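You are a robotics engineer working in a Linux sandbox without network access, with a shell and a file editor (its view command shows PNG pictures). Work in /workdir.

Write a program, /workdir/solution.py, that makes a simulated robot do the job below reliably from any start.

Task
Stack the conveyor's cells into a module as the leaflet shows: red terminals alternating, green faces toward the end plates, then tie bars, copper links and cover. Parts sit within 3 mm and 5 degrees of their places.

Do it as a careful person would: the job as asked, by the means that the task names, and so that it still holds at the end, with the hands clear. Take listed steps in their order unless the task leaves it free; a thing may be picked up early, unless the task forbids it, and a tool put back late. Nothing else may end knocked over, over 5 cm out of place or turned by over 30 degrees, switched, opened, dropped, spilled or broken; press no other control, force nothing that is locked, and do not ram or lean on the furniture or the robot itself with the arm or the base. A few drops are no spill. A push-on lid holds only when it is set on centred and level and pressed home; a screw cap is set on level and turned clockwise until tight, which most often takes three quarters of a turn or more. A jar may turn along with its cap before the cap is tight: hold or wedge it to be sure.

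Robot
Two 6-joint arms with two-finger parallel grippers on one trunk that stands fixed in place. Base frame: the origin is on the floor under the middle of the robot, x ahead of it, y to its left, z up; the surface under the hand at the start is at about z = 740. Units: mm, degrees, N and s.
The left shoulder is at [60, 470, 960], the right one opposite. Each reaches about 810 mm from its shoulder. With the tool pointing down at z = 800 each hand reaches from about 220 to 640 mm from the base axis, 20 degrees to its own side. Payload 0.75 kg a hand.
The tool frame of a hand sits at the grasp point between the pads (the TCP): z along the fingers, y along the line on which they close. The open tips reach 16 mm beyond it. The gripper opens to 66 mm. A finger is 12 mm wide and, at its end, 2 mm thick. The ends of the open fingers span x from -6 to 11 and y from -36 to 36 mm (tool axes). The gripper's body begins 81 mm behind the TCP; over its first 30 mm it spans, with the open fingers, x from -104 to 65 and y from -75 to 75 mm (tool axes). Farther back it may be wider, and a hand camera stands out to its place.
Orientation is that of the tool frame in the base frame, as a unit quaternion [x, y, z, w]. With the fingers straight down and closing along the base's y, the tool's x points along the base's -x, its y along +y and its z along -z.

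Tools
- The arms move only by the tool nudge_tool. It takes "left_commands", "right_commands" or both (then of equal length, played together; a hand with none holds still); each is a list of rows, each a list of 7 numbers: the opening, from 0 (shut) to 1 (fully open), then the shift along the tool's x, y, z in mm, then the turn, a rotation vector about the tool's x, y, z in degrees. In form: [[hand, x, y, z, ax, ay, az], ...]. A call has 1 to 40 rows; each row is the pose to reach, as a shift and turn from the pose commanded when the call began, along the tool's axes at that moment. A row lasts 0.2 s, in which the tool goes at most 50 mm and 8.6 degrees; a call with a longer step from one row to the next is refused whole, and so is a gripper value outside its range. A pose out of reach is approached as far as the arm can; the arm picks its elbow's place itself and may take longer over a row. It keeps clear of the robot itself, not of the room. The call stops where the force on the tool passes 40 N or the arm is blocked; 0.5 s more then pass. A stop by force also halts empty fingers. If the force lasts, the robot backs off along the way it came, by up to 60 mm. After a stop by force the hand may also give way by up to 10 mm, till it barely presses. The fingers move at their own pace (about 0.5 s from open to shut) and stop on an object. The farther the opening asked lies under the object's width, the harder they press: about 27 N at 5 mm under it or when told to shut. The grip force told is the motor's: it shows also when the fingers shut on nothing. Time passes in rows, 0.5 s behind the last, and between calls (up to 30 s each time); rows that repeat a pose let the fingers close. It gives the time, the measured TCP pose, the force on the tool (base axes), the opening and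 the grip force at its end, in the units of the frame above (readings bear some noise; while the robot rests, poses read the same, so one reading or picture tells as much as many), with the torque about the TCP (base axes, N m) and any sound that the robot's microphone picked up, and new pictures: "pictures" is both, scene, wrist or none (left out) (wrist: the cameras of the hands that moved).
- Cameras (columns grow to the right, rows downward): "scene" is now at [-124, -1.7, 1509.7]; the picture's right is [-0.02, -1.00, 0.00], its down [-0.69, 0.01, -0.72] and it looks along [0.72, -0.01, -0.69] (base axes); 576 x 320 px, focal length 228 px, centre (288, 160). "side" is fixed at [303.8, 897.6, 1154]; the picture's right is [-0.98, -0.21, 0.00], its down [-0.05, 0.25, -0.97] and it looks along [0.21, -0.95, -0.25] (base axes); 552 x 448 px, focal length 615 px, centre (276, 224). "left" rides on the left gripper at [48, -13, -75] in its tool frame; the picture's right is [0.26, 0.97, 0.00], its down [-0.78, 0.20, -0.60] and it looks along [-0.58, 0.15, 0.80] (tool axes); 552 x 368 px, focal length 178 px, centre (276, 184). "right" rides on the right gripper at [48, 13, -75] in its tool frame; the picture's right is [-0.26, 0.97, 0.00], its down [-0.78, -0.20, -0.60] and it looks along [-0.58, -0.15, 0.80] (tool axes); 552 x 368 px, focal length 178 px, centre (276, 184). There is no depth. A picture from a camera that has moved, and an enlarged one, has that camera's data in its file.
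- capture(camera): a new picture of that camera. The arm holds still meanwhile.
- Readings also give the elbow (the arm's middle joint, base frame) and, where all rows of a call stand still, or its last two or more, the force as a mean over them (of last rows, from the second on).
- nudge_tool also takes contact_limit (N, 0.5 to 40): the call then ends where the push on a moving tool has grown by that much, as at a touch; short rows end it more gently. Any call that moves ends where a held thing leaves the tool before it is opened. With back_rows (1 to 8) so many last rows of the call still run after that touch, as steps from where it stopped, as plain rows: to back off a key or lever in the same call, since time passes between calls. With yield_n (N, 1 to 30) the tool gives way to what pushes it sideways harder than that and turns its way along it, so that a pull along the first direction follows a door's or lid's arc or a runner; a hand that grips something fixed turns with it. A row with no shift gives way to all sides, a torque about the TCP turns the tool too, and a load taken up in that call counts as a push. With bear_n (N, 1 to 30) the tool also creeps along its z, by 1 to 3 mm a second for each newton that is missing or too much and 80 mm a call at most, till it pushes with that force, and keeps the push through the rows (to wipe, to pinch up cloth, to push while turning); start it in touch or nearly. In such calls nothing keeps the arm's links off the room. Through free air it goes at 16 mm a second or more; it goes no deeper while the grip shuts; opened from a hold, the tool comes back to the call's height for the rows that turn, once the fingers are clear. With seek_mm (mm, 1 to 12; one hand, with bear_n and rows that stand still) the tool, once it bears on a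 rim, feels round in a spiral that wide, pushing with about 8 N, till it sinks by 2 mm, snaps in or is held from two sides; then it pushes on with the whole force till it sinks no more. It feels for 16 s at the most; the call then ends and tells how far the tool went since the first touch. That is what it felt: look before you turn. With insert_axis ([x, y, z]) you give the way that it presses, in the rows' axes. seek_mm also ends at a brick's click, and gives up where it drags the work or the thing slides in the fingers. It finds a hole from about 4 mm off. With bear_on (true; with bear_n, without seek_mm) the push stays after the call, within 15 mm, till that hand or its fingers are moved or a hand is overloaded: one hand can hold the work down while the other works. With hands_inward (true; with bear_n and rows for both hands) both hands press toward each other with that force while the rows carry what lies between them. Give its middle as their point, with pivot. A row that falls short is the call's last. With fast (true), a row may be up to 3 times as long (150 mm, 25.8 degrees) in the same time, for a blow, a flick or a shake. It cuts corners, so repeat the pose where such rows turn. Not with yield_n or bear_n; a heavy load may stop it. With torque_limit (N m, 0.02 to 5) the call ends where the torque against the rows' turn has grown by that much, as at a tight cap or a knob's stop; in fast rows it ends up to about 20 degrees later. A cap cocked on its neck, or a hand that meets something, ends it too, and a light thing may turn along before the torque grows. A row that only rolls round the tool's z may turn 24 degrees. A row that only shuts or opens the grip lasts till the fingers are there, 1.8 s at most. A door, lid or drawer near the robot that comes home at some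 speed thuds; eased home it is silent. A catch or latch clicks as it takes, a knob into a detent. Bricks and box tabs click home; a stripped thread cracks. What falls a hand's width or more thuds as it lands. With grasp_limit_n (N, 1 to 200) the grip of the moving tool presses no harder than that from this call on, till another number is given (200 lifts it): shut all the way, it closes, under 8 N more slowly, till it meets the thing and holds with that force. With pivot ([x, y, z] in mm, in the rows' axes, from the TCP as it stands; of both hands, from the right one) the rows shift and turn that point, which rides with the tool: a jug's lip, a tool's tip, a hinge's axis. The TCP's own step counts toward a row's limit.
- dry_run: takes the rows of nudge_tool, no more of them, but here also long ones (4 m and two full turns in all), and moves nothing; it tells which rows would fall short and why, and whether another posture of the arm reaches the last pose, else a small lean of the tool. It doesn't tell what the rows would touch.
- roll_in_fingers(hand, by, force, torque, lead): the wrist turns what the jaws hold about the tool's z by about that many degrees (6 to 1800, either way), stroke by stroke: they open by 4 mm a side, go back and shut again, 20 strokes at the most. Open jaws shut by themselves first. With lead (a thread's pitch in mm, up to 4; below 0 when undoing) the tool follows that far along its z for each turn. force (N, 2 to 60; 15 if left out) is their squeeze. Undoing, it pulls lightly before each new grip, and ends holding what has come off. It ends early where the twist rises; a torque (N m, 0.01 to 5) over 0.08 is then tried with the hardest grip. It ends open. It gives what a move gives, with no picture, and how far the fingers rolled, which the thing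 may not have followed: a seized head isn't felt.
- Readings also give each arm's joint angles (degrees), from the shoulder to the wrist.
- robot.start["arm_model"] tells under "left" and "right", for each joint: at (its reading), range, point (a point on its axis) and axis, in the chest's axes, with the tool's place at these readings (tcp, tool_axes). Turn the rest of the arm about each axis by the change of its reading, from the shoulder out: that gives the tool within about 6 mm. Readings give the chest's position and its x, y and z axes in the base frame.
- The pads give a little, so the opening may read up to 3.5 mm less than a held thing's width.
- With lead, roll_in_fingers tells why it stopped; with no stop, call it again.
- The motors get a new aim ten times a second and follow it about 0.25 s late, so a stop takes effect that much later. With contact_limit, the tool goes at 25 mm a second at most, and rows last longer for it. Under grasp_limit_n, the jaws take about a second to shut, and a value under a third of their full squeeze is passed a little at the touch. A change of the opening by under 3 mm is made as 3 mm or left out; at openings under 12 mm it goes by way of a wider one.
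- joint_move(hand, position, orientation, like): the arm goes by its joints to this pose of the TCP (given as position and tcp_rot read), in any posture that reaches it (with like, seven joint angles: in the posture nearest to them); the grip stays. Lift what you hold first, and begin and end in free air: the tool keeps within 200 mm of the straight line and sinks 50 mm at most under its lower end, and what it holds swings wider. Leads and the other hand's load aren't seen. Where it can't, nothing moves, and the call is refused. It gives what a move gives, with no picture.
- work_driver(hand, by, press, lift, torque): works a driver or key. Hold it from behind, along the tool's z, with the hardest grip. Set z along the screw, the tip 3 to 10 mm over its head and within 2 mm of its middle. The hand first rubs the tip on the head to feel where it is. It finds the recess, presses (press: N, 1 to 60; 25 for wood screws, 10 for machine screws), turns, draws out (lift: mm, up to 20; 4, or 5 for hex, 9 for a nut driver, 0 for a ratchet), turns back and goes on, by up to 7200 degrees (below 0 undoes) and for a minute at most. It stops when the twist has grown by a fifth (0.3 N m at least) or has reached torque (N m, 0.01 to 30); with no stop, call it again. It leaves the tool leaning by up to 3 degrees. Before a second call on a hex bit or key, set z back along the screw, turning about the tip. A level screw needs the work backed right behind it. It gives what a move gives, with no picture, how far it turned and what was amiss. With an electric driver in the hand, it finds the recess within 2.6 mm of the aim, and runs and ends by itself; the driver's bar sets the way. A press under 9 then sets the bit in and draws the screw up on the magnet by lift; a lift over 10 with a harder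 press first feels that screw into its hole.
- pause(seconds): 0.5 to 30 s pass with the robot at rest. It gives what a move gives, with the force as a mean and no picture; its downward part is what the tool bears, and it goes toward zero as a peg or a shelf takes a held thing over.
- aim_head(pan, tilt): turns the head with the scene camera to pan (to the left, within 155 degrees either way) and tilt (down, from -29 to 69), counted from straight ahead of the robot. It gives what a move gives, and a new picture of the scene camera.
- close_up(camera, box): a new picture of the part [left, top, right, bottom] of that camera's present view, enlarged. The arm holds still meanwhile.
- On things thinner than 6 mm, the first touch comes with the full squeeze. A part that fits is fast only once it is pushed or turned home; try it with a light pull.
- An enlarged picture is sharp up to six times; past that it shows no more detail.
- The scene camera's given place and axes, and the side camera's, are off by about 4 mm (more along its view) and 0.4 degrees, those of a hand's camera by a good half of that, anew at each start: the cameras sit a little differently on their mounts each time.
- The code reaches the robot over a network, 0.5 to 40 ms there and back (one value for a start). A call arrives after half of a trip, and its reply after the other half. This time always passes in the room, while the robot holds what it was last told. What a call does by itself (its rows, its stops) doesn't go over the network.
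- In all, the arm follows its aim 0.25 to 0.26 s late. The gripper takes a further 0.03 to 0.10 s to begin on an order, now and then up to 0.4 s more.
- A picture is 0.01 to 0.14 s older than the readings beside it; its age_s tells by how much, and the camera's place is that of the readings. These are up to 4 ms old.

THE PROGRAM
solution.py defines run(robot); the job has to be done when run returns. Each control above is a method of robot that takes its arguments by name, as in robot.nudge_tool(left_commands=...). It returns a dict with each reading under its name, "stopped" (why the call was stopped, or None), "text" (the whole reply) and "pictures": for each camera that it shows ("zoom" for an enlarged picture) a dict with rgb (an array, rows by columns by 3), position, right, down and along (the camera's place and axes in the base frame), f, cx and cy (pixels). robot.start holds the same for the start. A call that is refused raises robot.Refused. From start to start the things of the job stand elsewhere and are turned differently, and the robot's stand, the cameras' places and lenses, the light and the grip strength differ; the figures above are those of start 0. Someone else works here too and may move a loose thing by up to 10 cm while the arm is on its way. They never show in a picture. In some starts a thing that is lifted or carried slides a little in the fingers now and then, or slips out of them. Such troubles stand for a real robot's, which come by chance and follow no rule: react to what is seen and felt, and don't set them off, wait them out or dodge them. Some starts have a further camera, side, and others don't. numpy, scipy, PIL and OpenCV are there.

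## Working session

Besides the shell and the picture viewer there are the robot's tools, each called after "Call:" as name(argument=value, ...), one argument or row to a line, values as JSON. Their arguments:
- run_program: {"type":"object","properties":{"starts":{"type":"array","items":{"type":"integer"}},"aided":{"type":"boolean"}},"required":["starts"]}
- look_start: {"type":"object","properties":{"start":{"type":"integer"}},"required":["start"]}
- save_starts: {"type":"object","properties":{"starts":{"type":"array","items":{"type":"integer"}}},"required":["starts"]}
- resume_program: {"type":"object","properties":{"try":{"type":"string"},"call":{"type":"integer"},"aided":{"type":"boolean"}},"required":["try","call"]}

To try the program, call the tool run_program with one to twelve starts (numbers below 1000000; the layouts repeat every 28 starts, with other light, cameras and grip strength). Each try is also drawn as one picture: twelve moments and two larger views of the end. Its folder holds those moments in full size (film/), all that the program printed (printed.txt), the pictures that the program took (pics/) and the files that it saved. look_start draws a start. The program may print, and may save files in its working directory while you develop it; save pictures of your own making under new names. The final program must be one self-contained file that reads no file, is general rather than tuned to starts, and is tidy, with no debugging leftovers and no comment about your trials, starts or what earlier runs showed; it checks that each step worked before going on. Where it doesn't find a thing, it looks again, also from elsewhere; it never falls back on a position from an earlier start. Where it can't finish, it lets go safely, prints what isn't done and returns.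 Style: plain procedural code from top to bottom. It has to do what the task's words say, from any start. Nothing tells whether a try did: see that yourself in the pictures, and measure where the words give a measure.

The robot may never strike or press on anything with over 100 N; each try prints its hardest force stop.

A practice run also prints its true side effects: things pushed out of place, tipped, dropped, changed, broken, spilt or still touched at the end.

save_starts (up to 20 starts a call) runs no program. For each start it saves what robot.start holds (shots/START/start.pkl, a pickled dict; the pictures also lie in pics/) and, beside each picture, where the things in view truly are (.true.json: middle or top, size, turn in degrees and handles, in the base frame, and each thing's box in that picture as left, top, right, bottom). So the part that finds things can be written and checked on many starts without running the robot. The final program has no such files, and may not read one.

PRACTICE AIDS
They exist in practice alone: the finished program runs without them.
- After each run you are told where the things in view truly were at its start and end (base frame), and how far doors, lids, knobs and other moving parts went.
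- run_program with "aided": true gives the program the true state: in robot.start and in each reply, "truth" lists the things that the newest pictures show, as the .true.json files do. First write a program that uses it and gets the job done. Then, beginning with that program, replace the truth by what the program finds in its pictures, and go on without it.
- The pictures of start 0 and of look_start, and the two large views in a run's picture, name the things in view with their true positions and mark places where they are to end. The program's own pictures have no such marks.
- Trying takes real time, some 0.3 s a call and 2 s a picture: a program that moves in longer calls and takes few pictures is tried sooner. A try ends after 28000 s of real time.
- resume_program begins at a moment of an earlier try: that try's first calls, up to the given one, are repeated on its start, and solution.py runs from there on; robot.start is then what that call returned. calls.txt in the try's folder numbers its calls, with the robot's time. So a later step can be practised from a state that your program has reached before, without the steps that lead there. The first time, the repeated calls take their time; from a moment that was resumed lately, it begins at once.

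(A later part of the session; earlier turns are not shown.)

```bash
cd /workdir && cat hand.py
```

```text
from plan import *

def level_under(job, T):
    """The height of what carries a part at this place: the conveyor, the stack, the fixture's floor, the cover's glass or the table."""
    x, y, _ = apply(inv(job.base.pose), T[:3, 3])
    if ((job.conveyor[0, :2] < (x, y)) & ((x, y) < job.conveyor[1, :2])).all():
        return BELT
    if abs(x) < 75 and -PLATE_Y - 9 < y < (min(len(job.stack), 10) - 5) * PITCH:
        return TABLE + FLOOR + 95
    on_glass = any((np.abs(apply(inv(cover.pose), T[:3, 3])[:2]) < COVER.body[-1, 1, :2]).all() for cover in loose(job, COVER))
    return TABLE + FLOOR * (on_glass or abs(x) < 75 and -145 < y < 175)

def loose(job, kind):
    return [thing for thing in job.things if thing.kind is kind and not thing.fixed]

def lose(job, thing):
    print('LOST', thing.kind.name, thing.pose[:3, 3])  #dbg
    job.things, job.lost, job.searched = apart_from(job.things, thing), apart_from(job.lost, thing) + [thing], False

def sight(job, arm, thing):
    """Measures a loose thing by the hand's camera. Tells whether it was found."""
    pic = wrist_picture(job, arm, outline(thing), 35)
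    T, share, _ = best_fit([pic], thing.kind, thing.pose, doubt(pic, thing.pose) + spread((3, 3, 1), 0.3, 3), solids(apart_from(job.things, thing)))
    print('  sight', round(share, 2), difference(T, thing.pose))  #dbg
    if share > thing.kind.share:
        thing.pose = upright(T, T[2, 3])
    return share > thing.kind.share

def play_in_grip(arm, shift, swing, across):
    """Covariance of a held thing's pose: it may slide along the pads, swing about their axis, and lie a little across them."""
    T = tool(arm)
    A = lever(arm.held.pose[:3, 3] - apply(T, (0, 0, 12))) @ np.kron(np.eye(2), T[:3, :3])
    return A @ np.diag(np.array([shift, across, shift, 1.2 * across, swing, 1.2 * across]) ** 2) @ A.T

def sight_held(job, arm, pic):
    """Measures how the held thing lies in the fingers; if that agrees with how it was gripped, both count. Tells whether it was found."""
    thing = arm.held
    for scale in (1, 4):
        cov = play_in_grip(arm, 2 * scale, 2.5 * scale, 1)
        T, share, information = best_fit([pic], thing.kind, thing.pose, cov, solids(apart_from(job.things, thing)))
        if share > 0.8 * thing.kind.share:
            gripped, kept = tool(arm) @ arm.gripped, play_in_grip(arm, 0.8, 0.4, 1.5)
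            miss, precision = difference(T, gripped), np.linalg.inv(2 * np.linalg.inv(information + np.linalg.inv(cov)) + kept)
            print('  held', round(share, 2), difference(inv(tool(arm)) @ T, arm.gripped), np.sqrt(np.diag(np.linalg.inv(information + np.linalg.inv(cov)))), round(miss @ precision @ miss), arm.gap)  #dbg
            if miss @ precision @ miss < 20:
                T = moved(gripped, kept @ precision @ miss)
            else:
                arm.gripped = inv(tool(arm)) @ T
            thing.pose, arm.grip = T, inv(tool(arm)) @ T
            return True
        print('  held not seen', round(share, 2), arm.gap)  #dbg
    return False

def sight_module(job, arm, mates, points):
    """Finds the module by the hand's camera, which corrects the arm's place, and then each of the mates in it."""
    pic, fixed = wrist_picture(job, arm, points, 25), [thing for thing in job.things if thing.fixed]
    origin = job.base.pose
    T, share, information = best_fit([pic], group(fixed, origin), origin, doubt(pic, origin), solids(apart_from(job.things, *fixed)))
    print('  module', round(share, 2), difference(T, origin), np.sqrt(np.diag(np.linalg.inv(information + np.linalg.inv(doubt(pic, origin))))))  #dbg
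    if share > 0.4:
        pic['pose'], arm.offset = origin @ inv(T) @ pic['pose'], origin @ inv(T) @ arm.offset
        note(job, job.reply)
    for mate in mates:
        T, share, _ = fit([pic], mate.kind, mate.pose, spread((0.5, 0.5, 0.2), 0.3), solids(apart_from(job.things, mate)))
        print('  mate', round(share, 2), difference(T, mate.pose))  #dbg
        if share > 0.4:
            mate.pose = T
    return pic

def sink(job, arm, depth):
    """Lowers the tool by the shoulder alone, which keeps it best in line. Tells how far it fell short."""
    height, step = tool(arm)[2, 3], np.eye(6)[1] * depth / -slopes(arm)[2, 1]
    path = centres(arm, arm.q + np.outer((0.3, 0.6, 1, 1, 1), step))
    send(job, arm, path + np.outer((1, 1, 1, 1, 0), np.sign(step) * PLAY))
    print('  sink', round(depth, 1), round(height - tool(arm)[2, 3], 1))  #dbg
    return depth - height + tool(arm)[2, 3]

def lower(job, arm, goal):
    """Brings the held thing down till it stands. Tells whether that is at the goal's height."""
    glide(job, arm, lifted(goal, 5) @ inv(arm.grip))
    hunt(job, arm, lifted(goal, 4) @ inv(arm.grip), goal[:3, 3], (5, 5, 2, 1, 1, 3), 4)
    for _ in range(4):
        above = arm.held.pose[2, 3] - goal[2, 3]
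        if sink(job, arm, np.clip(above, 1, 12) + 3) > 1.5 and arm.held.pose[2, 3] - goal[2, 3] < 4:
            break
    print('  set', difference(arm.held.pose, goal))  #dbg
    return arm.held.pose[2, 3] - goal[2, 3] < 7

def let_go(job, arm, gap, distance):
    arm.held = None
    set_gap(job, arm, gap)
    glide(job, arm, lifted(tool(arm), 20), backed(lifted(tool(arm), 20), distance), speed=80, learn=False)

def give_up(job, arm):
    """Stands the hand's thing on whatever is below, unless it has slipped out already, and leaves it to be looked for."""
    thing = arm.held
    lose(job, thing)
    if not slipped(arm):
        attempt(lower, job, arm, upright(thing.pose, level_under(job, thing.pose)))
    let_go(job, arm, arm.grasp.width + thing.kind.ease, 30)

def take(job, arm, thing, grasp):
    """Grips a thing and lifts it a little."""
    arm.opening, expected = grasp.gap / 66, thing.pose
    travel(job, arm, backed(thing.pose @ grasp.reach, 50))
    if not sight(job, arm, thing):
        lose(job, thing)
        raise Mishap(f'the {thing.kind.name} is no longer there')
    need((np.abs(difference(thing.pose, expected)) < 10).all(), f'the {thing.kind.name} stands otherwise than thought')
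    goal = thing.pose @ grasp.reach
    tips = apply(goal, (0, 0, 12))
    try:
        glide(job, arm, backed(goal, 25), backed(goal, 4))
        hunt(job, arm, backed(goal, 4), tips, (1.5, 1.5, 3, 1.5, 1.5, 1.5), 6)
        need(hunt(job, arm, goal, tips, (1.5, 1.5, 0.8, 1.5, 1.5, 1.5)) < 5, 'something is in the way of the fingers')
    except Mishap:
        lose(job, thing)
        glide(job, arm, backed(tool(arm), 50), learn=False)
        raise
    set_gap(job, arm, 0)
    miss = difference(inv(tool(arm)) @ thing.pose @ grasp.reach, pose())
    print('  gap', arm.gap, job.reply[arm.name + '_finger_force'], miss)  #dbg
    arm.held, arm.grasp, arm.source = thing, grasp, thing.pose
    arm.grip = arm.gripped = moved(pose(), miss * (1, 0, 1, 0, 1, 0)) @ inv(grasp.hold)
    need(not slipped(arm), 'the fingers have shut on nothing')
    glide(job, arm, lifted(tool(arm), 25), speed=60)
    if not sight_held(job, arm, wrist_picture(job, arm, outline(thing))):
        give_up(job, arm)
        raise Mishap(f'the {thing.kind.name} does not lie rightly in the fingers')

def set_down(job, arm, goal):
    """Stands the held thing on a free spot. A spot that proves to be taken is shunned from then on."""
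    thing = arm.held
    travel(job, arm, lifted(goal, 20) @ inv(arm.grip))
    sight_held(job, arm, wrist_picture(job, arm, outline(thing)))
    if not lower(job, arm, goal):
        job.furniture.append((goal, np.array([((-10, -10, 0), (10, 10, thing.pose[2, 3] - goal[2, 3]))])))
        glide(job, arm, lifted(tool(arm), 20), learn=False)
        raise Mishap('the spot is taken')
    thing.pose, thing.moved = upright(thing.pose, goal[2, 3]), True
    let_go(job, arm, arm.grasp.gap, 30)

def mated(slot, seat, play):
    """A seat that follows the pins, studs or lugs of its mates as they were last seen, but for the play on them."""
    if not slot.mates:
        return seat
    a, b = np.array([apply(mate.pose @ inv(mate.home), point) for mate, point in zip(slot.mates, slot.points)])
    swing = np.cross(unit(slot.points[1] - slot.points[0]), unit(b - a))[2]
    shift = ((a + b) / 2 - np.mean(slot.points, 0))[:2]
    return moved(seat, np.r_[shift - np.clip(shift, -play, play), 0, 0, 0, np.degrees(swing)])

def inspect(job, arm, things):
    """Measures parts that stand in the module against the fixture, or against the full stack. Tells whether the first was found."""
    origin, fixed = job.base.pose, [job.base] + (job.stack if len(job.stack) >= 10 else [])
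    pic = wrist_picture(job, arm, np.vstack([outline(job.base), outline(things[0])]), 5)
    T, share, information = best_fit([pic], group(fixed, origin), origin, doubt(pic, origin), solids(apart_from(job.things, *fixed)))
    pic['pose'], shares = origin @ inv(T) @ pic['pose'], []
    print('  base', round(share, 2), difference(T, origin), np.sqrt(np.diag(np.linalg.inv(information + np.linalg.inv(doubt(pic, T))))))  #dbg
    for thing in things:
        T, share, _ = best_fit([pic], thing.kind, thing.pose, spread((1.5, 1.5, 0.1), 0.05, 1), solids(apart_from(job.things, thing)))
        print('  RESULT' if thing is things[0] else '    other', thing.kind.name, round(share, 2), difference(T, thing.home)[[0, 1, 5]])  #dbg
        shares.append(share)
        if share > 0.45:
            thing.pose = T
    return shares[0] > 0.45

def insert(job, arm, slot, seat):
    """Brings the held thing over its seat, lowers it till it has entered, centres it there and leaves it."""
    thing, along = arm.held, job.base.pose[:3, 1]
    side, depth = 4 * along * (thing.kind is CELL), min(slot.entry - 2, 7)

    def goal(rise, shift=0, play=0):
        return pose(rise * Z + shift) @ mated(slot, seat, play) @ inv(arm.grip)

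    def above(rise):
        return (tool(arm) - goal(rise))[2, 3]

    def poised(T):
        """The pose from which the shoulder alone lowers the tool to T."""
        need(strain(reading_for(arm, T)) < 4, f'as the {thing.kind.name} lies in the fingers, its seat is out of reach')
        return tool(arm, reading_for(arm, T) + np.eye(6)[1] * 2 / slopes(arm)[2, 1])

    def look():
        pic = sight_module(job, arm, slot.mates, np.vstack([outline(thing), apply(seat, thing.kind.edges[::5, :3])]))
        need(sight_held(job, arm, pic), f'the {thing.kind.name} is not seen in the fingers')

    def ceiling(margin):
        q = reading_for(arm, goal(slot.entry + 2))
        return q[1] - margin if too_heavy(arm, q, load(arm)) else 90

    def enter():
        mouth = seat[:3, 3] + slot.entry * Z
        for _ in range(3):
            aim = poised(goal(slot.entry, side))
            before = reading_for(arm, aim)
            hunt(job, arm, aim, mouth, slot.tolerance, 8)
            look()
            if np.linalg.norm(difference(poised(goal(slot.entry, side)), tool(arm, before))[:3]) < 1.5:
                break
        hunt(job, arm, poised(goal(slot.entry, side)), mouth, slot.tolerance)
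        print('  before', difference(thing.pose, lifted(mated(slot, seat, 0), slot.entry)), arm.q)  #dbg
        sink(job, arm, above(slot.entry - depth))
        print('  entered', difference(thing.pose, lifted(mated(slot, seat, 0), slot.entry)))  #dbg
        return above(slot.entry) < -0.5 * depth

    def centre():
        if above(0) > 5:
            glide(job, arm, goal(2.5), speed=40, learn=False)
        for _ in range(3):
            hunt(job, arm, poised(goal(0, play=0.6)), seat[:3, 3], slot.centring, 5)
            sink(job, arm, above(0) + 2.5)
            look()
            miss = difference(thing.pose, mated(slot, seat, 0.6))
            print('  down', miss)  #dbg
            if np.linalg.norm(miss[:2] / slot.centring[:2]) < 2.2:
                break
        ends = np.outer((-1, 1), X) * thing.kind.boxes[0, 1, 0]
        return (apply(thing.pose, ends) - apply(seat, ends))[:, 2].max() < 4
    travel(job, arm, goal(slot.entry + 14, slot.aside * along), ceiling(2))
    look()
    glide(job, arm, goal(slot.entry + 14, side), goal(slot.entry + 4, side), high=ceiling(0.7))
    for _ in range(6):
        if enter() and centre():
            thing.pose = thing.home = min(slot.homes, key=lambda home: np.abs(home - seat).sum())
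            return let_go(job, arm, arm.grasp.width + thing.kind.ease, 90)
        glide(job, arm, goal(slot.entry + 4, side), speed=40, learn=False)
    raise Mishap(f'the {thing.kind.name} does not go in')
```

```bash
cd /workdir && cat move.py arm.py
```

```text
from arm import *
from see import *
PLAY = np.array([0.17, 0.8, 0.5, 0.2, 0.27, 0.2])
SAG = np.array([0, -1.2, -0.25, 0, -0.15, 0])
JITTER = np.array([0.1, 0.13, 0.2, 0.13, 0.2, 0.13])
GIVE = np.array([0, 0.0095, 0.01, 0.02, 0.02, 0])
SUBSETS = np.array(list(product((0, 1), repeat=6)))[1:]
LOWEST, HIGHEST, LEANS = np.array([-167, -80, 34, -167, 14, -167]), np.array([167, 65, 148, 167, 120, 167]), np.arange(-10, 45, 0.2)
MOUNT = {'left': pose((47.7, -12.6, -74.7), turn((-31.14, -23.95, 72.45))), 'right': pose((47.7, 12.6, -74.8), turn((-25.68, -33.35, 100.83)))}
ERRORS = np.r_[1, 0.7, 0.7, 2.5, 2, 2.5, 2.5, 2.5, 2.5, 0.25, 0.25, 0.25, 6, 6, 5]

class Mishap(Exception):
    """A step has not gone as planned."""

def need(condition, failure):
    if not condition:
        raise Mishap(failure)

def attempt(step, job, *arguments):
    """Runs a step, and tells whether it went through."""
    try:
        step(job, *arguments)
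    except (Mishap, job.robot.Refused) as mishap:
        print(f'{step.__name__}: {mishap}')
        return False
    return True

def new_arm(name, picture):
    """`error` holds the offsets of the six joints, of the camera's mount and of the shoulder;
    `offset` is what the last picture of the module added to them."""
    return SimpleNamespace(name=name, error=np.zeros(15), spread=np.diag(ERRORS ** 2), offset=pose(), opening=1.0, aim=None,
                           held=None, grip=None, parked=False, strength=11.0, adrift=False, bias=SAG.copy(),
                           lens={'f': picture['f'], 'centre': picture['centre']})

def note(job, reply):
    for arm in job.arms:
        arm.q = joints(arm.name, pose(reply[arm.name + '_position'], Rotation.from_quat(reply[arm.name + '_tcp_rot']).as_matrix()))
        arm.gap = reply[arm.name + '_finger_gap']
        if arm.held:
            arm.held.pose = tool(arm) @ arm.grip
    job.reply = reply

def tool(arm, q=None, error=None):
    """Where the tool truly is."""
    q, error = arm.q if q is None else q, arm.error if error is None else error
    return arm.offset @ pose(error[12:]) @ chain(arm.name, q + error[:6])

def camera(arm, q=None, error=None):
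    error = arm.error if error is None else error
    return tool(arm, q, error) @ moved(MOUNT[arm.name], error[6:12])

def reading_for(arm, T):
    return joints(arm.name, pose(-arm.error[12:]) @ inv(arm.offset) @ T) - arm.error[:6]

def slopes(arm):
    """The tool's step for a degree of each joint."""
    T, *others = tool(arm, arm.q + np.vstack([np.zeros(6), 0.01 * np.eye(6)]))
    return np.array([difference(other, T) / 0.01 for other in others]).T

def strain(q):
    """Below 0 where the joints have room to spare at these readings; else by how many degrees they lack it."""
    return np.maximum(LOWEST - q, q - HIGHEST).max(-1)

def too_heavy(arm, q, weight):
    """Whether the shoulder, which then still holds and lowers the arm, is too weak to raise it at these readings."""
    _, a, b, roll, bend, _ = np.radians(q).T
    elbow = 60 * np.cos(a) + 300 * np.sin(a)
    wrist = elbow + 300 * np.sin(a + b)
    tip = wrist + 205 * (np.cos(bend) * np.sin(a + b) + np.sin(bend) * np.cos(roll) * np.cos(a + b))
    return (7.85 * elbow + 8.73 * wrist + (2.84 + weight) * tip).T > 1000 * arm.strength

def load(arm):
    return arm.held.kind.weight if arm.held else 0

def slipped(arm):
    return arm.held is not None and arm.gap < arm.grasp.width - 5

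def adapt(arm, change):
    """Corrects the joints' sag by what a move has shown."""
    arm.bias = np.clip(arm.bias + change, SAG - 1.5 * PLAY, SAG + 1.5 * PLAY)

def centres(arm, path):
    """The commands under which the joints rest at the readings of a path, midway in their friction."""
    rise = [chain(arm.name, path + e)[..., 2, 3] - chain(arm.name, path)[..., 2, 3] for e in np.eye(6)]
    return path + arm.bias + load(arm) * GIVE * np.transpose(rise)

def jump(job, arm, q):
    """Goes to the readings q by the joints; this also fixes the pose that the arm is told. Tells whether it went."""
    if arm.adrift:
        arm.bias, arm.adrift = SAG.copy(), False
    T = chain(arm.name, centres(arm, q))
    try:
        note(job, job.robot.joint_move(hand=arm.name, position=T[:3, 3].tolist(), orientation=Rotation.from_matrix(T[:3, :3]).as_quat().tolist(),
                                       like=np.insert(q, 2, 0).tolist()))
    except job.robot.Refused:
        arm.aim = chain(arm.name, arm.q) if arm.aim is None else arm.aim
        return False
    arm.aim = T
    return True

def send(job, arm, commands):
    """Plays joint commands as rows, adding rows where a step is too long."""
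    aims = [arm.aim]
    for T in chain(arm.name, np.array(commands)):
        step = difference(T, aims[-1])
        parts = int(max(np.linalg.norm(step[:3]) / 49, np.linalg.norm(step[3:]) / 8.4)) + 1
        aims += [moved(aims[-1], step * (k + 1) / parts) for k in range(parts)]
    for first in range(1, len(aims), 40):
        steps = [inv(arm.aim) @ T for T in aims[first:first + 40]]
        rows = [np.r_[arm.opening, step[:3, 3], rotvec(step[:3, :3])].tolist() for step in steps]
        note(job, job.robot.nudge_tool(**{arm.name + '_commands': rows}))
        arm.aim = aims[first + len(rows) - 1]
        arm.adrift |= 'out of reach' in job.reply['text']
        if job.reply['stopped']:
            print('STOP', tool(arm)[:3, 3], arm.q, arm.gap)  #dbg
            arm.aim, arm.adrift = chain(arm.name, arm.q), True
        need(not slipped(arm), 'the part has slipped out of the fingers')
        need(not job.reply['stopped'], job.reply['stopped'])

def posture(arm, T, low, high):
    """Readings for a tool pose, leaned about the foot of what is held as far as the reach and the shoulder's bounds demand."""
    pivot = (T @ arm.grip if arm.held else T)[:3, 3]
    q = reading_for(arm, pose(pivot, turn(np.outer(LEANS, unit(np.cross(pivot - shoulder(arm.name), Z))))) @ pose(-pivot) @ T)
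    best = q[(np.maximum(strain(q) - 2, 0) + np.abs(np.clip(q[:, 1], low, high) - q[:, 1]) + 0.2 * np.abs(LEANS)).argmin()]
    best[1] = np.clip(best[1], low, high)
    return np.clip(best, LOWEST - 3, HIGHEST + 3)

def straight(arm, start, T, high=90):
    """Readings along the straight way from those at the start to a pose. The shoulder angle stays under `high` if it can."""
    A, path = tool(arm, start), [start]
    step = difference(T, A)
    for share in np.linspace(0, 1, int(np.linalg.norm(step[:3]) / 12) + 2)[1:]:
        low = path[-1][1] if too_heavy(arm, path[-1], load(arm)) else -90
        path.append(posture(arm, moved(A, share * step), low, max(low, high)))

def paced(arm, path, speed):
    """Readings along a path, one for each row, slow at both ends."""
    T = chain(arm.name, path)
    turns = np.linalg.norm(rotvec(T[1:, :3, :3] @ T[:-1, :3, :3].transpose(0, 2, 1)), axis=1)
    rows = np.r_[0, np.cumsum(np.maximum(np.linalg.norm(np.diff(T[:, :3, 3], axis=0), axis=1) / (0.2 * speed), turns / 7.5))]
    count = int(rows[-1] + min(rows[-1], 2) + 0.98)
    pace = np.minimum(np.minimum(np.arange(count), np.arange(count)[::-1]) + 1, 3)
    return np.transpose([np.interp(np.cumsum(pace) / max(pace.sum(), 1) * rows[-1], rows, column) for column in path.T])

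def follow(job, arm, legs, speed, learn=True):
    """Moves along paths of readings, leading each joint by its sag and friction, and lets the joints come to rest."""
    path, before = np.vstack([paced(arm, leg, speed) for leg in legs] + [legs[-1][-1]]), arm.q
    commands, way, anchor, rest = [], np.zeros(6), arm.q, centres(arm, path)
    for q, centre in zip(path, rest):
        going = np.abs(q - anchor) > 0.12
        way, anchor = np.where(going, np.sign(q - anchor), way), np.where(going, q, anchor)
        commands.append(centre + way * PLAY)
    arm.parked = False
    send(job, arm, commands + [commands[-1], rest[-1]])
    LOG.append(('glide', arm.name, before, path[-1], commands[-1], way, arm.q, arm.held and arm.held.kind.name, arm.bias.copy(), job.reply[arm.name + '_force'], learn))  #dbg
    if learn:
        adapt(arm, 0.4 * np.clip(path[-1] - arm.q, -1, 1) * (np.abs(path[-1] - before) > 0.6))

def glide(job, arm, *goals, speed=80, learn=True, high=90):
    legs = [[arm.q]]
    for T in goals:
        legs.append(straight(arm, legs[-1][-1], T, high))
    follow(job, arm, legs[1:], speed, learn)

def hunt(job, arm, T, point, tolerance, tries=10):
    """Brings the tool to T in small steps of few joints, till the miss at `point` is within tolerance along each axis.
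    A miss in height is counted along the way on which the shoulder alone would lower the point. Gives the miss in mm."""
    stuck, A = np.zeros(6), lever(point - T[:3, 3])
    drop = A @ slopes(arm)[:, 1]
    A[:2] -= np.outer(drop[:2] / drop[2], A[2])
    A /= np.array(tolerance)[:, None]
    for count in range(tries + 1):
        miss, J = A @ difference(T, tool(arm)), A @ slopes(arm)
        if miss @ miss < 1.5 + 0.2 * count or count == tries:
            print('  hunt', count, miss * tolerance)  #dbg
            return np.linalg.norm((miss * tolerance)[:3])
        steps = np.linalg.pinv(J * SUBSETS[:, None]) @ miss * SUBSETS
        steps /= np.maximum(np.abs(steps).max(1, keepdims=True) / 2, 1)
        cost = ((steps @ J.T - miss) ** 2).sum(1) + SUBSETS @ ((J * JITTER) ** 2).sum(0) + 0.1 * (steps ** 2).sum(1)
        cost[(steps[:, 1] < 0) & too_heavy(arm, arm.q, load(arm)) | (strain(arm.q + steps) > max(4, strain(arm.q)))] = np.inf
        step = steps[cost.argmin()]
        before, rest = arm.q, centres(arm, arm.q + step)
        command = rest + np.sign(step) * (PLAY + stuck * JITTER)
        send(job, arm, [command, command, rest])
        LOG.append(('hunt', arm.name, before, before + step, command, np.sign(step), arm.q, arm.held and arm.held.kind.name, arm.bias.copy(), job.reply[arm.name + '_force'], True))  #dbg
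        stuck = np.where(step != 0, (stuck + 0.5) * (np.abs(arm.q - before) < 0.3 * np.abs(step)), stuck)
        adapt(arm, 0.25 * np.clip(before + step - arm.q, -0.6, 0.6))

def set_gap(job, arm, gap):
    arm.opening = gap / 66
    note(job, job.robot.nudge_tool(**{arm.name + '_commands': [[arm.opening, 0, 0, 0, 0, 0, 0]]}))

def close_up(job, name, view, points, margin):
    """An enlarged picture of the part of a camera's view that holds the points."""
    uv = project(view, points)
    lo, hi = np.maximum(uv.min(0) - margin, 0), np.minimum(uv.max(0) + margin, 2 * view['centre'])
    if (hi - lo < 20).any():
        lo, hi = np.zeros(2), 2 * view['centre']
    return as_picture(job.robot.close_up(camera=name, box=np.r_[lo, hi].round().tolist())['pictures']['zoom'])

def wrist_picture(job, arm, points, margin=20):
    """A picture of the points by the hand's camera, with the fingers masked."""
    eye = camera(arm)
    pic = close_up(job, arm.name, {**arm.lens, 'pose': eye}, points, margin)
    slope = np.array([difference(camera(arm, error=arm.error + 0.1 * e), eye) / 0.1 for e in np.eye(15)]).T
    pic.update(pose=eye, doubt=slope @ arm.spread @ slope.T + spread(1, 0.3))
    mask = np.zeros(pic['rgb'].shape[:2], np.uint8)
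    for side in (-1, 1):
        uv = project(pic, apply(tool(arm), finger(side, arm.gap))).clip(-9000, 9000).astype(np.int32)
        for lower, upper in zip(uv, uv[1:]):
            cv2.fillConvexPoly(mask, cv2.convexHull(np.vstack([lower, upper])), 1)
    pic['mask'] = cv2.distanceTransform(1 - mask, cv2.DIST_L2, 3) < 0.025 * pic['f']
    keep(arm.name, pic, q=arm.q, gap=arm.gap, tool=tool(arm), error=arm.error, held=arm.held and (arm.held.kind.name, arm.grip), things=[(t.kind.name, t.pose) for t in job.things])  #dbg
    return pic

def scene_pictures(job, middles, width):
    """Enlarged pictures by the scene camera, each about `width` mm wide at one of the points."""
    pics, (right, down) = [], job.scene['pose'][:3, :2].T
    for middle in middles:
        pic = close_up(job, 'scene', job.scene, middle + width * np.outer((-1, 1), 0.5 * right + 0.2 * down), 0)
        pic.update(pose=job.scene['pose'], doubt=job.scene['doubt'])
        keep('scene', pic, things=[(t.kind.name, t.pose) for t in job.things])  #dbg
        pics.append(pic)
    return pics

def group(things, origin):
    """Several things as one model about `origin`."""
    edges = np.vstack([placed(thing.kind.edges, inv(origin) @ thing.pose) for thing in things])
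    return SimpleNamespace(edges=edges, boxes=np.vstack([np.sort(apply(inv(origin) @ thing.pose, thing.kind.boxes), 1) for thing in things]))

def best_fit(pics, model, guess, cov, others=(), rounds=5):
    """Fits from several starts until two agree on the best pose."""
    results, draws = [], np.random.default_rng(1).normal(size=(rounds, 6)) @ np.linalg.cholesky(cov).T
    for k in range(rounds):
        results.append(fit(pics, model, moved(guess, 0.8 * draws[k] * (k > 0)), cov, others))
        results.sort(key=lambda result: -result[1])
        if k and results[1][1] > max(0.5, results[0][1] - 0.02):
            break
    return results[0]

def outline(thing):
    return apply(thing.pose, thing.kind.edges[::5, :3])
from vis import *
SIDE = {'left': -1, 'right': 1}
LINKS = np.array([(0, 0, 0), (60, 0, 300), (0, 0, 300), (0, 0, 0), (0, 0, 0), (0, 0, 200)], float)
DOWN = turn(180 * Y)

def shoulder(hand):
    return np.array([60, -470 * SIDE[hand], 960.0])

def chain(hand, q):
    """Tool poses at the joint angles q."""
    T = pose(shoulder(hand))
    for axis, angle, link in zip((SIDE[hand] * Z, Y, Y, SIDE[hand] * Z, Y, SIDE[hand] * Z), np.transpose(q), LINKS):
        T = T @ pose(rotation=turn(np.multiply.outer(angle, axis))) @ pose(link)
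    return T

def joints(hand, T):
    """Joint angles for tool poses, with the elbow up."""
    x, y, z = (T[..., :3, 3] - 200 * T[..., :3, 2] - shoulder(hand)).T
    upper, slant = np.hypot(60, 300), np.arctan2(60, 300)
    bend = np.arccos(np.clip((x * x + y * y + z * z - upper ** 2 - 300 ** 2) / (600 * upper), -1, 1))
    swing = np.arctan2(y, x)
    lift = np.arctan2(np.hypot(x, y), z) - np.arctan2(300 * np.sin(bend), upper + 300 * np.cos(bend))
    N = turn(np.multiply.outer(-np.degrees(lift + bend), Y)) @ turn(np.multiply.outer(-np.degrees(swing), Z)) @ T[..., :3, :3]
    wrist = np.arctan2(N[..., 1, 2], N[..., 0, 2]), np.arccos(np.clip(N[..., 2, 2], -1, 1)), np.arctan2(N[..., 2, 1], -N[..., 2, 0])
    return np.degrees([swing, lift - slant, bend + slant, *wrist]).T * [SIDE[hand], 1, 1, SIDE[hand], 1, SIDE[hand]]

def finger(side, gap):
    """Corners of a finger's cross-sections in the tool frame, from the tip up."""
    return np.array([[(u * width, side * (gap / 2 + y), 16 - up) for u in (-1, 1) for y in (inner, outer)]
                     for up, width, inner, outer in ((0, 6.4, 0, 2.4), (30, 17, 2, 16.5), (52, 25, 4, 24.5), (68, 30, 5, 27), (78, 21, 6, 27))])

def finger_points(gap):
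    """Points on both fingers, densest at the tips."""
    points = []
    for side in (-1, 1):
        corners = finger(side, gap).reshape(5, 12)
        for up in (0, 3, 6, 10, 14, 19, 24, 30, 37, 44, 52, 60, 68, 78):
            a, b, c, d = np.reshape([np.interp(up, (0, 30, 52, 68, 78), column) for column in corners.T], (4, 3))
            points += [np.linspace(a, c, 4 + up // 15), np.linspace(b, d, 4 + up // 15), [(a + b) / 2, (c + d) / 2]]
    return np.vstack(points)

def shell(boxes, spacing):
    """Points on the faces of boxes."""
    points = []
    for lo, hi in np.array(boxes, float):
        grid = np.array(list(product(*(np.linspace(a, b, int((b - a) / spacing) + 2) for a, b in zip(lo, hi)))))
        points.append(grid[((grid == lo) | (grid == hi)).any(1)])
    return np.vstack(points)

HAND_BOXES = np.array([((-22, -75, -100), (22, 75, -72)), ((22, -30, -95), (65, 30, -70)), ((-120, -24, -135), (-45, 24, -89)),
                       ((-45, -35, -170), (35, 35, -100)), ((-45, -45, -245), (45, 45, -170))], float)
HAND_POINTS = shell(HAND_BOXES, 20)
```

```bash
cd /workdir && cat find.py see.py models.py harness.py
```

```text
from hand import *
PARTS = ((CELL, 8), (PLATE, 2), (COVER, 1), (BAR, 2), (LINK, 7))
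VIEWS = [(0, 0, 0, 220), (60, 25, 0, 200), (120, 10, 20, 200), (60, 0, -20, 180), (0, 35, 0, 260), (-60, 10, 20, 200), (-120, 20, -20, 200), (-60, 0, 0, 260)]

def view_from(job, arm, middle, yaw, lean, roll, height):
    """Takes the hand to where its camera looks down on a point."""
    out = unit((middle - shoulder(arm.name)) * [1, 1, 0])
    R = turn(lean * np.cross(out, Z) + roll * out) @ turn((yaw + np.degrees(np.arctan2(out[1], out[0]))) * Z) @ DOWN
    ray = R @ (-0.3, 0, 1)
    T = pose(middle + ray * (max(middle[2] + height, TABLE + 260) - middle[2]) / ray[2] - R @ MOUNT[arm.name][:3, 3], R)
    T[2, 3] = max(T[2, 3], TABLE + 205)
    poses = pose(np.outer(np.arange(0, 200, 8), -out)) @ T
    easy = strain(reading_for(arm, poses)) < -4
    need(easy.any(), 'the viewpoint is out of reach')
    make_room(job, arm)
    travel(job, arm, poses[easy.argmax()])

def calibrate(job, arm, things, origin):
    """Finds the arm's errors from pictures of things whose places are known. Tells whether enough of them served."""
    model, sights = group(things, origin), []
    corners = apply(origin, model.edges[::10, :3])

    def misses(error):
        return np.concatenate([error / ERRORS] + [root @ difference(seen, camera(arm, q, error)) for q, seen, root in sights])
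    for view in VIEWS:
        if not attempt(view_from, job, arm, np.r_[corners[:, :2].mean(0), np.median(corners[:, 2])], *view):
            continue
        pic = wrist_picture(job, arm, corners, 30)
        fitted, share, information = best_fit([pic], model, origin, doubt(pic, origin), solids(apart_from(job.things, *things)))
        print(' ', arm.name, round(share, 2), difference(fitted, origin).round(1))  #dbg
        if share > 0.5:
            A = lever(origin[:3, 3] - pic['pose'][:3, 3])
            cov = np.linalg.inv(A.T @ information @ A + 1e-4 * np.eye(6)) + spread(0.3, 0.1)
            sights.append((arm.q, origin @ inv(fitted) @ pic['pose'], np.linalg.cholesky(np.linalg.inv(cov)).T))
            result = least_squares(misses, arm.error, loss='soft_l1', f_scale=2)
            arm.error, arm.spread = result.x, np.linalg.inv(result.jac.T @ result.jac)
    print(arm.error.round(2), misses(arm.error)[15:].std())  #dbg
    return len(sights) >= 3

def overview(job):
    return scene_pictures(job, apply(job.base.pose, [(0, 390, 100), (50, 0, 20), (30, -400, 0)]), 850)

def work_area(job):
    return job.base.pose[:2, 3] - (260, 700), job.base.pose[:2, 3] + (380, 700)

def mark_green(job, pics):
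    """Takes the two cells whose sides have shown the most green for the green ones."""
    for cell, pic in product(loose(job, CELL), pics):
        points, eye = apply(cell.pose, list(product((-50, -25, 0, 25, 50), [14], (55, 65, 74)))), pic['pose'][:3, 3]
        if unit(eye - points[0]) @ cell.pose[:3, 1] > 0.25:
            cell.olive = max(cell.olive, (colour_at([pic], points, COLOURS.index('olive')) * ~hidden(eye, points, solids(job.things))).mean())
    cells = sorted((thing for thing in job.things + job.lost if thing.kind is CELL), key=lambda cell: -cell.olive)
    for rank, cell in enumerate(cells):
        cell.green = rank < 2 and cell.olive > 0.3
    job.greens = sum(cell.green for cell in cells)

def survey(job, pan, tilt):
    """Finds the fixture and the parts by the scene camera. Tells whether it saw the fixture and the conveyor's cells."""
    job.scene = {**as_picture(job.robot.aim_head(pan=pan, tilt=tilt)['pictures']['scene']), 'doubt': spread(5, 0.4)}
    job.things, job.lost = detect([job.scene], BASE, TABLE, ((150, -800), (900, 600)), 1), []
    if not job.things:
        return False
    base = job.base = job.things[0]
    pics = scene_pictures(job, [base.pose[:3, 3] + (0, 15, 20)], 450)
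    T = best_fit(pics, BASE, base.pose, doubt(pics[0], base.pose))[0]
    base.pose, base.fixed = upright(T, TABLE), True
    job.scene.update(pose=base.pose @ inv(T) @ job.scene['pose'], doubt=spread(1, 0.08))
    pics = overview(job)
    for kind, count in PARTS:
        found = detect(pics, kind, BELT if kind is CELL else TABLE, work_area(job), count, job.things)
        print(kind.name, len(found))  #dbg
        job.things += found
        job.lost += [part(kind, base.pose @ pose((200, -100, 0))) for _ in range(count - len(found))]
    if len(loose(job, CELL)) < 5:
        return False
    mark_green(job, pics)
    furnish(job, loose(job, CELL))
    return True

def furnish(job, cells):
    """Marks out the conveyor, the leaflet behind the parts, and the free table top."""
    frame = job.base.pose
    belt = apply(inv(frame), np.vstack([outline(cell) for cell in cells]))
    parts = apply(inv(frame), np.vstack([outline(thing) for thing in job.things if thing.kind is not CELL]))
    back = max(parts[parts[:, 1] > -200, 0].max(), 230)
    leaflet = [((back + 10 + x, -220, 0), (back + 40 + x, 320, 1.5 * x)) for x in range(0, 200, 10)]
    job.conveyor = np.array([belt.min(0) - (45, 32, 50), np.r_[belt.max(0)[:2] + (45, 60), belt[:, 2].min() + 20]])
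    job.furniture = [(frame, np.array([job.conveyor] + leaflet))]
    job.lanes = np.array([cell.pose @ pose(rotation=turn(yaw * Z)) for cell in cells for yaw in (0, 180)])
    xs = np.arange(-112, -300, -3)
    uv = np.rint(project(job.scene, apply(frame, list(product(xs, range(-300, 101, 20), [0]))))).astype(int).clip(0, 2 * job.scene['centre'].astype(int))
    shade = np.median(job.scene['smooth'][uv[:, 1], uv[:, 0]].sum(1).reshape(len(xs), -1), 1)
    job.table = np.array([(xs[(shade[2:] - shade[:-2]).argmin()] + 12, parts[:, 1].min()), (back, parts[:, 1].max())])
    print('table', job.table.round().tolist(), 'green', [round(float(cell.olive), 2) for cell in cells])  #dbg

def recognise(job, pics):
    """Gives the lost parts the places at which the pictures show new things of their kinds."""
    for (kind, _), level in product(PARTS, (TABLE, BELT, TABLE + FLOOR, TABLE + FLOOR + 95)):
        count = sum(thing.kind is kind for thing in job.lost)
        for new in detect(pics, kind, level, work_area(job), count + 1, job.things) if count else ():
            lost = [thing for thing in job.lost if thing.kind is kind]
            if lost and abs(level_under(job, new.pose) - level) < 5:
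                thing = min(lost, key=lambda thing: np.linalg.norm(thing.pose[:2, 3] - new.pose[:2, 3]))
                print('FOUND', kind.name, new.pose[:3, 3], round(new.merit, 2), difference(new.pose, thing.pose))  #dbg
                thing.pose, job.things, job.lost = new.pose, job.things + [thing], apart_from(job.lost, thing)
    mark_green(job, pics)

def search(job):
    """Looks for lost parts and for the green faces: by the scene camera, then by the hands' cameras from several sides."""
    job.searched = True
    for arm in job.arms:
        attempt(park, job, arm)
    recognise(job, overview(job))
    places = apply(job.base.pose, list(product((200, -100), (-350, -100, 150, 400), [0])))
    hint = job.lost[0].pose[:3, 3] if job.lost else job.lanes[:, :3, 3].mean(0)
    for view, middle in product(VIEWS[::2], sorted(places, key=lambda place: np.linalg.norm(place - hint))):
        arm = min(job.arms, key=lambda arm: np.linalg.norm(shoulder(arm.name) - middle))
        if (job.lost or job.greens < 2) and attempt(view_from, job, arm, middle, *view[:3], 300):
            recognise(job, [wrist_picture(job, arm, middle[None], 600)])
from models import *

def colour_maps(pic):
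    """How well each pixel shows each of COLOURS, with the table taken as white."""
    if 'maps' not in pic:
        some = pic['smooth'][::4, ::4].reshape(-1, 3)
        some = some[(np.ptp(some, axis=1) < 0.3 * some.max(1)) & (some.max(1) > 60)]
        white = np.median(some[some.sum(1) >= np.median(some.sum(1))], 0) if len(some) > 50 else np.full(3, 180.0)
        r, g, b = np.moveaxis(pic['smooth'] / white, 2, 0)
        top = np.maximum.reduce([r, g, b]) + 0.05

        def above(value, level, soft=0.1):
            return np.clip((value - level) / soft + 0.5, 0, 1)
        warm, pale = (g - b) / top, 1 - above((top - 0.05 - np.minimum.reduce([r, g, b])) / top, 0.3)
        pic['maps'] = np.stack([above((r - g) / top, 0.3) * (1 - above(warm, 0.12)),
                                above((r - b) / top, 0.24) * above(warm, 0.06, 0.06) * above((r - g) / top, 0.08),
                                above((g - r) / top, 0.3) * above(b / g.clip(0.1), 0.75) * above(warm, -0.03),
                                1 - above(top, 0.36, 0.12), above(top, 0.33) * (1 - above(top, 0.72, 0.2)) * pale,
                                above(warm, 0.08) * above(r / g.clip(0.1), 0.65)], 2)
        if 'mask' in pic:
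            pic['maps'][pic['mask']] = 0
    return pic['maps']

def colour_at(pics, points, colour):
    """The strength of a colour at points in space, by the picture that shows it best."""
    best = 0
    for pic in pics:
        maps, uv = colour_maps(pic), np.rint(project(pic, points)).astype(int)
        inside = ((uv >= 0) & (uv < maps.shape[1::-1])).all(-1)
        best = np.maximum(best, inside * maps[uv[..., 1] * inside, uv[..., 0] * inside, colour])
    return best

def doubt(pic, T):
    """Covariance of where a thing at T appears, from that of the camera's pose."""
    A = lever(T[:3, 3] - pic['pose'][:3, 3])
    return A @ pic['doubt'] @ A.T

def candidates(pics, kind, level, area, count, others):
    """Upright poses on a level, within an area (lowest and highest corner), at which the kind's marks show best."""
    anchor, seeds = kind.marks[0, :3], []
    for pic in pics:
        rows, columns = np.nonzero(colour_maps(pic)[..., int(kind.marks[0, 3])] > 0.5)
        pixels = np.c_[columns, rows]
        seeds.append(on_level(pic, pixels[rays(pic, pixels)[:, 2] < -0.2], level + anchor[2]))
    seeds = np.vstack(seeds)
    seeds = seeds[((seeds[:, :2] > area[0]) & (seeds[:, :2] < area[1])).all(1)]
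    seeds = seeds[np.unique(np.rint(seeds[:, :2] / 4) @ [1, 1000], return_index=True)[1]]
    seeds = seeds[~hidden(pics[0]['pose'][:3, 3], seeds, [(T, boxes + [[-2], [2]]) for T, boxes in others])]
    found = []
    for yaw in kind.yaws:
        R = turn(yaw * Z)
        score = colour_at(pics, seeds[:, None] + (kind.marks[:, :3] - anchor) @ R.T, kind.marks[:, 3].astype(int)) @ kind.marks[:, 4]
        found.append(np.c_[score, seeds - R @ anchor, np.full(len(seeds), yaw)][score > 0.35])
    found, best = np.vstack(found), []
    while len(found) and len(best) < count:
        top = found[found[:, 0].argmax()]
        best.append((top[0], pose(top[1:4], turn(top[4] * Z))))
        found = found[(np.linalg.norm(found[:, 1:3] - top[1:3], axis=1) > 14) | (np.abs(np.sin(np.radians(found[:, 4] - top[4]))) > 0.4)]
    return best

def part(kind, T, merit=0):
    return SimpleNamespace(kind=kind, pose=T, merit=merit, fixed=False, moved=False, olive=0, green=False, failures=[])

def upright(T, level):
    return pose(np.r_[T[:2, 3], level], turn(np.degrees(np.arctan2(T[1, 0], T[0, 0])) * Z))

def solids(things):
    return [(thing.pose, thing.kind.boxes) for thing in things]

def apart_from(things, *left_out):
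    return [thing for thing in things if not any(thing is other for other in left_out)]

def same(kind, A, B):
    """Whether two poses of a kind overlap too much to be two things."""
    return (np.abs(apply(inv(A), B[:3, 3])[:2]) < np.maximum(kind.edges[:, :2].max(0) * [1.2, 1.5], 14)).all()

def detect(pics, kind, level, area, count, known=()):
    """Up to `count` new things of a kind that the pictures show, the surest first."""
    results, others = [], solids(known)
    for score, guess in candidates(pics, kind, level, area, 2 * count + 4, others):
        if any(thing.kind is kind and same(kind, thing.pose, guess) for thing in known):
            continue
        T, share, _ = fit(pics, kind, guess, doubt(pics[0], guess) + spread((4, 4, 0.5), 0.1, 1.5 * (kind.yaws[1] - kind.yaws[0]) ** 0.7), others)
        if share > kind.share:
            results.append(part(kind, upright(T, level), score * share))
    things = []
    for thing in sorted(results, key=lambda thing: -thing.merit):
        if thing.merit > 0.25 and not any(same(kind, other.pose, thing.pose) for other in things):
            things.append(thing)
    return things[:count]
from vis import *
DARK, LIGHT, RED, BLUE = (-1, -1, -1), (1, 1, 1), (1, -0.7, -0.7), (-1, -0.1, 0.6)
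TEAL, GREEN, COPPER, ORANGE = (-1, 1, 0.6), (-1, 0.3, -0.7), (1, 0, -1), (1, -0.1, -1)
COLOURS = ['red', 'copper', 'teal', 'dark', 'grey', 'olive']
TABLE, BELT, FLOOR, DECK, PITCH, PLATE_Y = 740.0, 790.0, 24.0, 92.5, 26.87, 117.2

def span(sign, a, b):
    return min(sign * a, sign * b), max(sign * a, sign * b)

def base_model():
    """The fixture; its origin lies on the table under the middle of the module."""
    boxes = [((-101.3, -149.5, 0), (101.3, 178.6, 14)), ((-74.5, -144.5, 14), (74.5, 175, FLOOR))]
    edges = [box(*boxes[1], TEAL, 5, foot=True)]
    for s in (-1, 1):
        x0, x1 = span(s, 74.6, 83.1)
        for y0, y1 in ((-PLATE_Y + 13.5, PLATE_Y - 13.5), (PLATE_Y + 13.5, 173)):
            boxes.append(((x0, y0, 14), (x1, y1, 37.3)))
            edges.append(box(*boxes[-1], GREEN, 5, 1))
        for y in (-PLATE_Y, PLATE_Y):
            for (x0, x1), y0, y1 in ((span(s, 75.6, 88.5), -13.4, -3.3), (span(s, 75.6, 88.5), 3.3, 13.4), (span(s, 88.5, 96.9), -13.4, 13.4)):
                boxes.append(((x0, y + y0, 14), (x1, y + y1, 63.8)))
                edges.append(box(*boxes[-1], DARK, 3, 1.5))
    for k in range(8):
        corners = [(-83.2, (k - 3.5) * PITCH + y, z) for y, z in ((-8.1, 18.5), (8.1, 18.5), (8.1, 34.2), (-8.1, 34.2))]
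        edges.append(patch(corners, -X, (0.3, -1, -0.1) if k % 2 else (1, -0.6, -0.2), 3, 0.6 if k % 2 else 1))
    return np.vstack(edges), np.array(boxes)

def cell_model():
    """Origin under the middle, x toward the red terminal; a green face is on the side of +y."""
    boxes = [((-73.8, -13.25, 0), (73.8, 13.25, 91.2))]
    edges = [box(*boxes[0], BLUE, 5, 0.8, 0.7, foot=True),
             rectangle(14.3, 32.2, -8.7, 8.7, 91.2, (1, 1, 0.3), 2.5), rectangle(-11.8, 11.8, -7, 7, 91.2, (-1, 0, 0.5), 2.5)]
    for s in (-1, 1):
        x0, x1 = span(s, 39.8, 72.1)
        boxes += [((x0, -12, 91.2), (x1, 12, 94)), ((56 * s - 9.4, -8.85, 94), (56 * s + 9.4, 8.85, 95.5)),
                  ((56 * s - 2.9, -2.9, 95.5), (56 * s + 2.9, 2.9, 103.5))]
        edges += [box(*boxes[-3], RED if s > 0 else DARK, 2.5, 0.5, foot=True),
                  box(*boxes[-2], (-0.2, 1, 1) if s > 0 else LIGHT, 2.5, 0.3, foot=True),
                  line((-39, 12.45 * s, 91.2), (39, 12.45 * s, 91.2), s * Y, Z, Z, (1, 0.4, 0.3), 2.5)]
    return np.vstack(edges), np.array(boxes)

def plate_model():
    """Origin under the middle, x along it."""
    boxes = [((-74, -9, 0), (74, 9, DECK)), ((74, -3, 0), (86, 3, 60)), ((-86, -3, 0), (-74, 3, 60)), ((-11.3, -3.9, DECK), (11.3, 3.9, 124.5))]
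    edges = [box(*boxes[0], ANY, 5, 0.3, 0.7, True), box(*boxes[1], ANY, 4, 1, 0.7, True), box(*boxes[2], ANY, 4, 1, 0.7, True), box(*boxes[3], ANY, 2.5, 2, 0.7)]
    for s in (-1, 1):
        boxes.append(((26 * s - 2.6, -2.6, DECK), (26 * s + 2.6, 2.6, 108.5)))
        edges += [rod((26 * s, 0, DECK), 2.9, 14, ANY, 3, weight=0.5), ring(np.array((0, 3.9 * s, 112.5)), 3.15, DARK, 12, normal=s * Y),
                  rectangle(37 * s, 53 * s, -6, 6, DECK, DARK, 2), rectangle(56 * s, 70 * s, -6, 6, DECK, DARK, 2),
                  line((-74, 9 * s, DECK), (74, 9 * s, DECK), s * Y, Z, Z, ANY, 5, 0.7)]
    return np.vstack(edges), np.array(boxes)

def bar_model():
    boxes = [((-128, -7.8, 0), (128, 7.8, 10))]
    edges = [box(*boxes[0], DARK, 3, foot=True)] + [ring(np.array((s * 117.2, 0, 10)), 4, ANY, weight=0.5) for s in (-1, 1)]
    return np.vstack(edges), np.array(boxes)

def link_model():
    sheet = box((-24.5, -10, 0), (24.5, 10, 1.6), COPPER, 1.5, 0.3, foot=True)
    edges = [sheet[np.abs(sheet[:, 0]) > 5]]
    for s in (-1, 1):
        arch = ring(np.array((0, 10 * s, 5.4)), 5, COPPER, 24, normal=s * Y)
        arch = arch[arch[:, 2] > 5.5]
        arch[:, 12:15], arch[:, 6:9] = arch[:, 6:9], unit(arch[:, 6:9] + s * Y)
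        edges += [hole((13.45 * s, 0, 1.6), 4.5, 1.6, COPPER, 24), arch]
    return np.vstack(edges), np.array([((-4.8, -10, 0), (4.8, 10, 8)), ((-3, -10, 0), (3, 10, 10))])

def cover_model():
    boxes = [((-40.4, -9.2, 23.6), (40.4, 9.2, 42))]
    edges = [box(*boxes[0], ORANGE, 3, 2, foot=True), box((-133.9, -76.2, 22.5), (133.9, 76.2, 23.6), ORANGE, 5, foot=True),
             rectangle(-130.3, 130.3, -72.6, 72.6, 23.6, (-1, 0.1, 1), 5)]
    for s in (-1, 1):
        for u in (-1, 1):
            (x0, x1), (y0, y1) = span(s, 110.9, 124.5), span(u, 40.4, 76.3)
            boxes.append(((x0, y0, 0), (x1, y1, 21)))
            edges.append(box(*boxes[-1], ORANGE, 3, 0.5, 0.7, True))
    return np.vstack(edges), np.array(boxes)

def marks(colour, weight, xs, ys, zs):
    """Points of a part that show a colour, or with a negative weight must not show it."""
    points = list(product(xs, ys, zs))
    return [(*point, COLOURS.index(colour), weight / len(points)) for point in points]

def kind(name, model, share, yaws, *groups, glass=()):
    """A kind of part. A true fit finds at least `share` of its edges; a search starts from the first of its marks.
    Its `boxes` hide what lies behind them; its `body` also has what can be seen through."""
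    edges, boxes = model
    return SimpleNamespace(name=name, edges=edges, boxes=boxes, body=np.array([*boxes, *glass]), share=share, yaws=yaws, marks=np.vstack(groups))

BASE = kind('base', base_model(), 0.55, np.arange(-30, 31, 3),
            marks('teal', 1, (0, -50, 66), (15, -136, -60, 90, 166), [FLOOR]),
            marks('teal', -1, (0, -50, 66), (-154, 186), [FLOOR]), marks('teal', -1, (-88, 100), (-60, 15, 90), [FLOOR]))
CELL = kind('cell', cell_model(), 0.45, np.arange(0, 360, 5),
            marks('red', 0.5, (69, 43), (0, -9, 9), [93.5]), marks('dark', 0.5, (-69, -43), (0, -9, 9), [93.5]),
            marks('dark', -1, (-30, -15, 0), (-6, 6), [91.2]), marks('red', -1, (30, 0, -30), [0], [91.2]))
PLATE = kind('end plate', plate_model(), 0.65, np.arange(0, 360, 4),
             marks('dark', 0.5, (63, 45, -45, -63), [0], [92]), marks('grey', 0.5, (-64, -32, 0, 32, 64), [0], (15, 45, 75)),
             marks('dark', -1, (-15, 15), [0], (80, 92)), marks('grey', -0.3, (-84, 84), [0], (80, 100)))
BAR = kind('tie bar', bar_model(), 0.8, np.arange(0, 180, 2.5),
           marks('dark', 1, (0, -122, -90, -60, -30, 30, 60, 90, 122), [0], [7]),
           marks('dark', -1, (-100, -50, 0, 50, 100), (-17, 17), [5]), marks('dark', -1, (-138, 138), [0], [5]))
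LINK = kind('copper link', link_model(), 0.6, np.arange(0, 180, 10),
            marks('copper', 0.2, (0, -6, 6), (0, -6, 6), [3]), marks('copper', 0.8, (-21, -11, 11, 21), (-7, 7), [1.6]),
            marks('copper', -1, (-19, 19), (-16, 16), [1.6]), marks('copper', -1, (-31, 31), (-5, 5), [1.6]))
COVER = kind('cover', cover_model(), 0.6, np.arange(0, 180, 4),
             marks('copper', 0.6, (0, -34, -17, 17, 34), [0], [36]), marks('copper', 0.4, (-118, 118), (-58, 58), [12]),
             marks('copper', -1, (-56, 56), [0], [30]), marks('copper', -1, (-25, 25), (-35, 35), [24]),
             glass=[((-133.9, -76.2, 21), (133.9, 76.2, 23.6))])
import sys, pickle, traceback, base64, zlib, io, time
np.set_printoptions(suppress=True, linewidth=200, precision=2)
KINDS = {k.name: k for k in (BASE, CELL, PLATE, BAR, LINK, COVER)}
LOG, PICS, MARKS, JOBS = [], [], {}, []
class Counted:
    def __init__(s, robot, calls): s.r, s.calls, s.Refused, s.start, s.time, s.wall, s.t0 = robot, calls, robot.Refused, robot.start, 0, {}, time.time()
    def __getattr__(s, name):
        def call(**kw):
            s.calls += 1
            t0 = time.time()
            reply = getattr(s.r, name)(**kw)
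            s.wall[name] = s.wall.get(name, 0) + time.time() - t0
            s.time = reply.get('time_s', s.time)
            extra = [l for l in reply.get('text', '').splitlines() if not l.startswith(('time_s', 'left_', 'right_', 'chest', 'head pan', 'left joints', 'right joints', 'stops so'))]
            if extra and 'time_s' in reply: print('   >>', s.calls, name, ' | '.join(extra)[:400])
            return reply
        return call
class Pk(pickle.Pickler):
    def persistent_id(s, o):
        if isinstance(o, Counted): return 'robot'
        if isinstance(o, SimpleNamespace) and KINDS.get(getattr(o, 'name', None)) is o: return o.name
        if isinstance(o, np.ndarray) and o.ndim == 3 and o.size > 50000: return 'none'
class Unpk(pickle.Unpickler):
    def persistent_load(s, i): return ROBOT if i == 'robot' else KINDS.get(i)
def mark(job, label):
    b = io.BytesIO(); Pk(b).dump(job)
    while label in MARKS: label += "'"
    MARKS[label] = (ROBOT.calls, b.getvalue()); JOBS[:] = [job]
    print('== %s call %d t %.0f wall %.0f cpu %.0f' % (label, ROBOT.calls, ROBOT.time, time.time() - ROBOT.t0, time.process_time()), {k: round(v) for k, v in ROBOT.wall.items()})
def keep(tag, pic, **more):
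    PICS.append(dict(tag=tag, call=ROBOT.calls, **{k: v for k, v in pic.items() if k not in ('smooth', 'maps', 'rgb', 'mask')}, **more,
                     png=cv2.imencode('.jpg', pic['rgb'], [1, 95])[1], maskpng=cv2.imencode('.png', pic['mask'].astype(np.uint8))[1] if 'mask' in pic else None))
real_run = run
def one_thread():
    import ctypes, os
    print('env', {k: v for k, v in os.environ.items() if 'THREAD' in k}, cv2.getNumThreads(), os.cpu_count())
        lib = ctypes.CDLL(path)
        for name in ('scipy_openblas_set_num_threads64_', 'scipy_openblas_set_num_threads'):
            if hasattr(lib, name): print(name, getattr(lib, name.replace('set', 'get'))()); getattr(lib, name)(1)
    cv2.setNumThreads(1)
def run(robot):
    global ROBOT
    ROBOT = Counted(robot, RESUME[0] if RESUME else 0)
    out, sys.stdout = sys.stdout, open('out.txt', 'w', buffering=1)
    try:
        try: one_thread()
        except Exception as e: print(e)
        if RESUME: go_on(Unpk(io.BytesIO(zlib.decompress(base64.b64decode(RESUME[1])))).load())
        else: real_run(ROBOT)
    except Exception:
        traceback.print_exc(file=sys.stdout); out.write('EXC ' + traceback.format_exc().splitlines()[-1][:150] + '\n')
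    finally:
        if JOBS: mark(JOBS[0], 'end')
        sys.stdout.close(); sys.stdout = out
        pickle.dump(MARKS, open('marks.pkl', 'wb')); pickle.dump((LOG, PICS), open('log.pkl', 'wb'))
```

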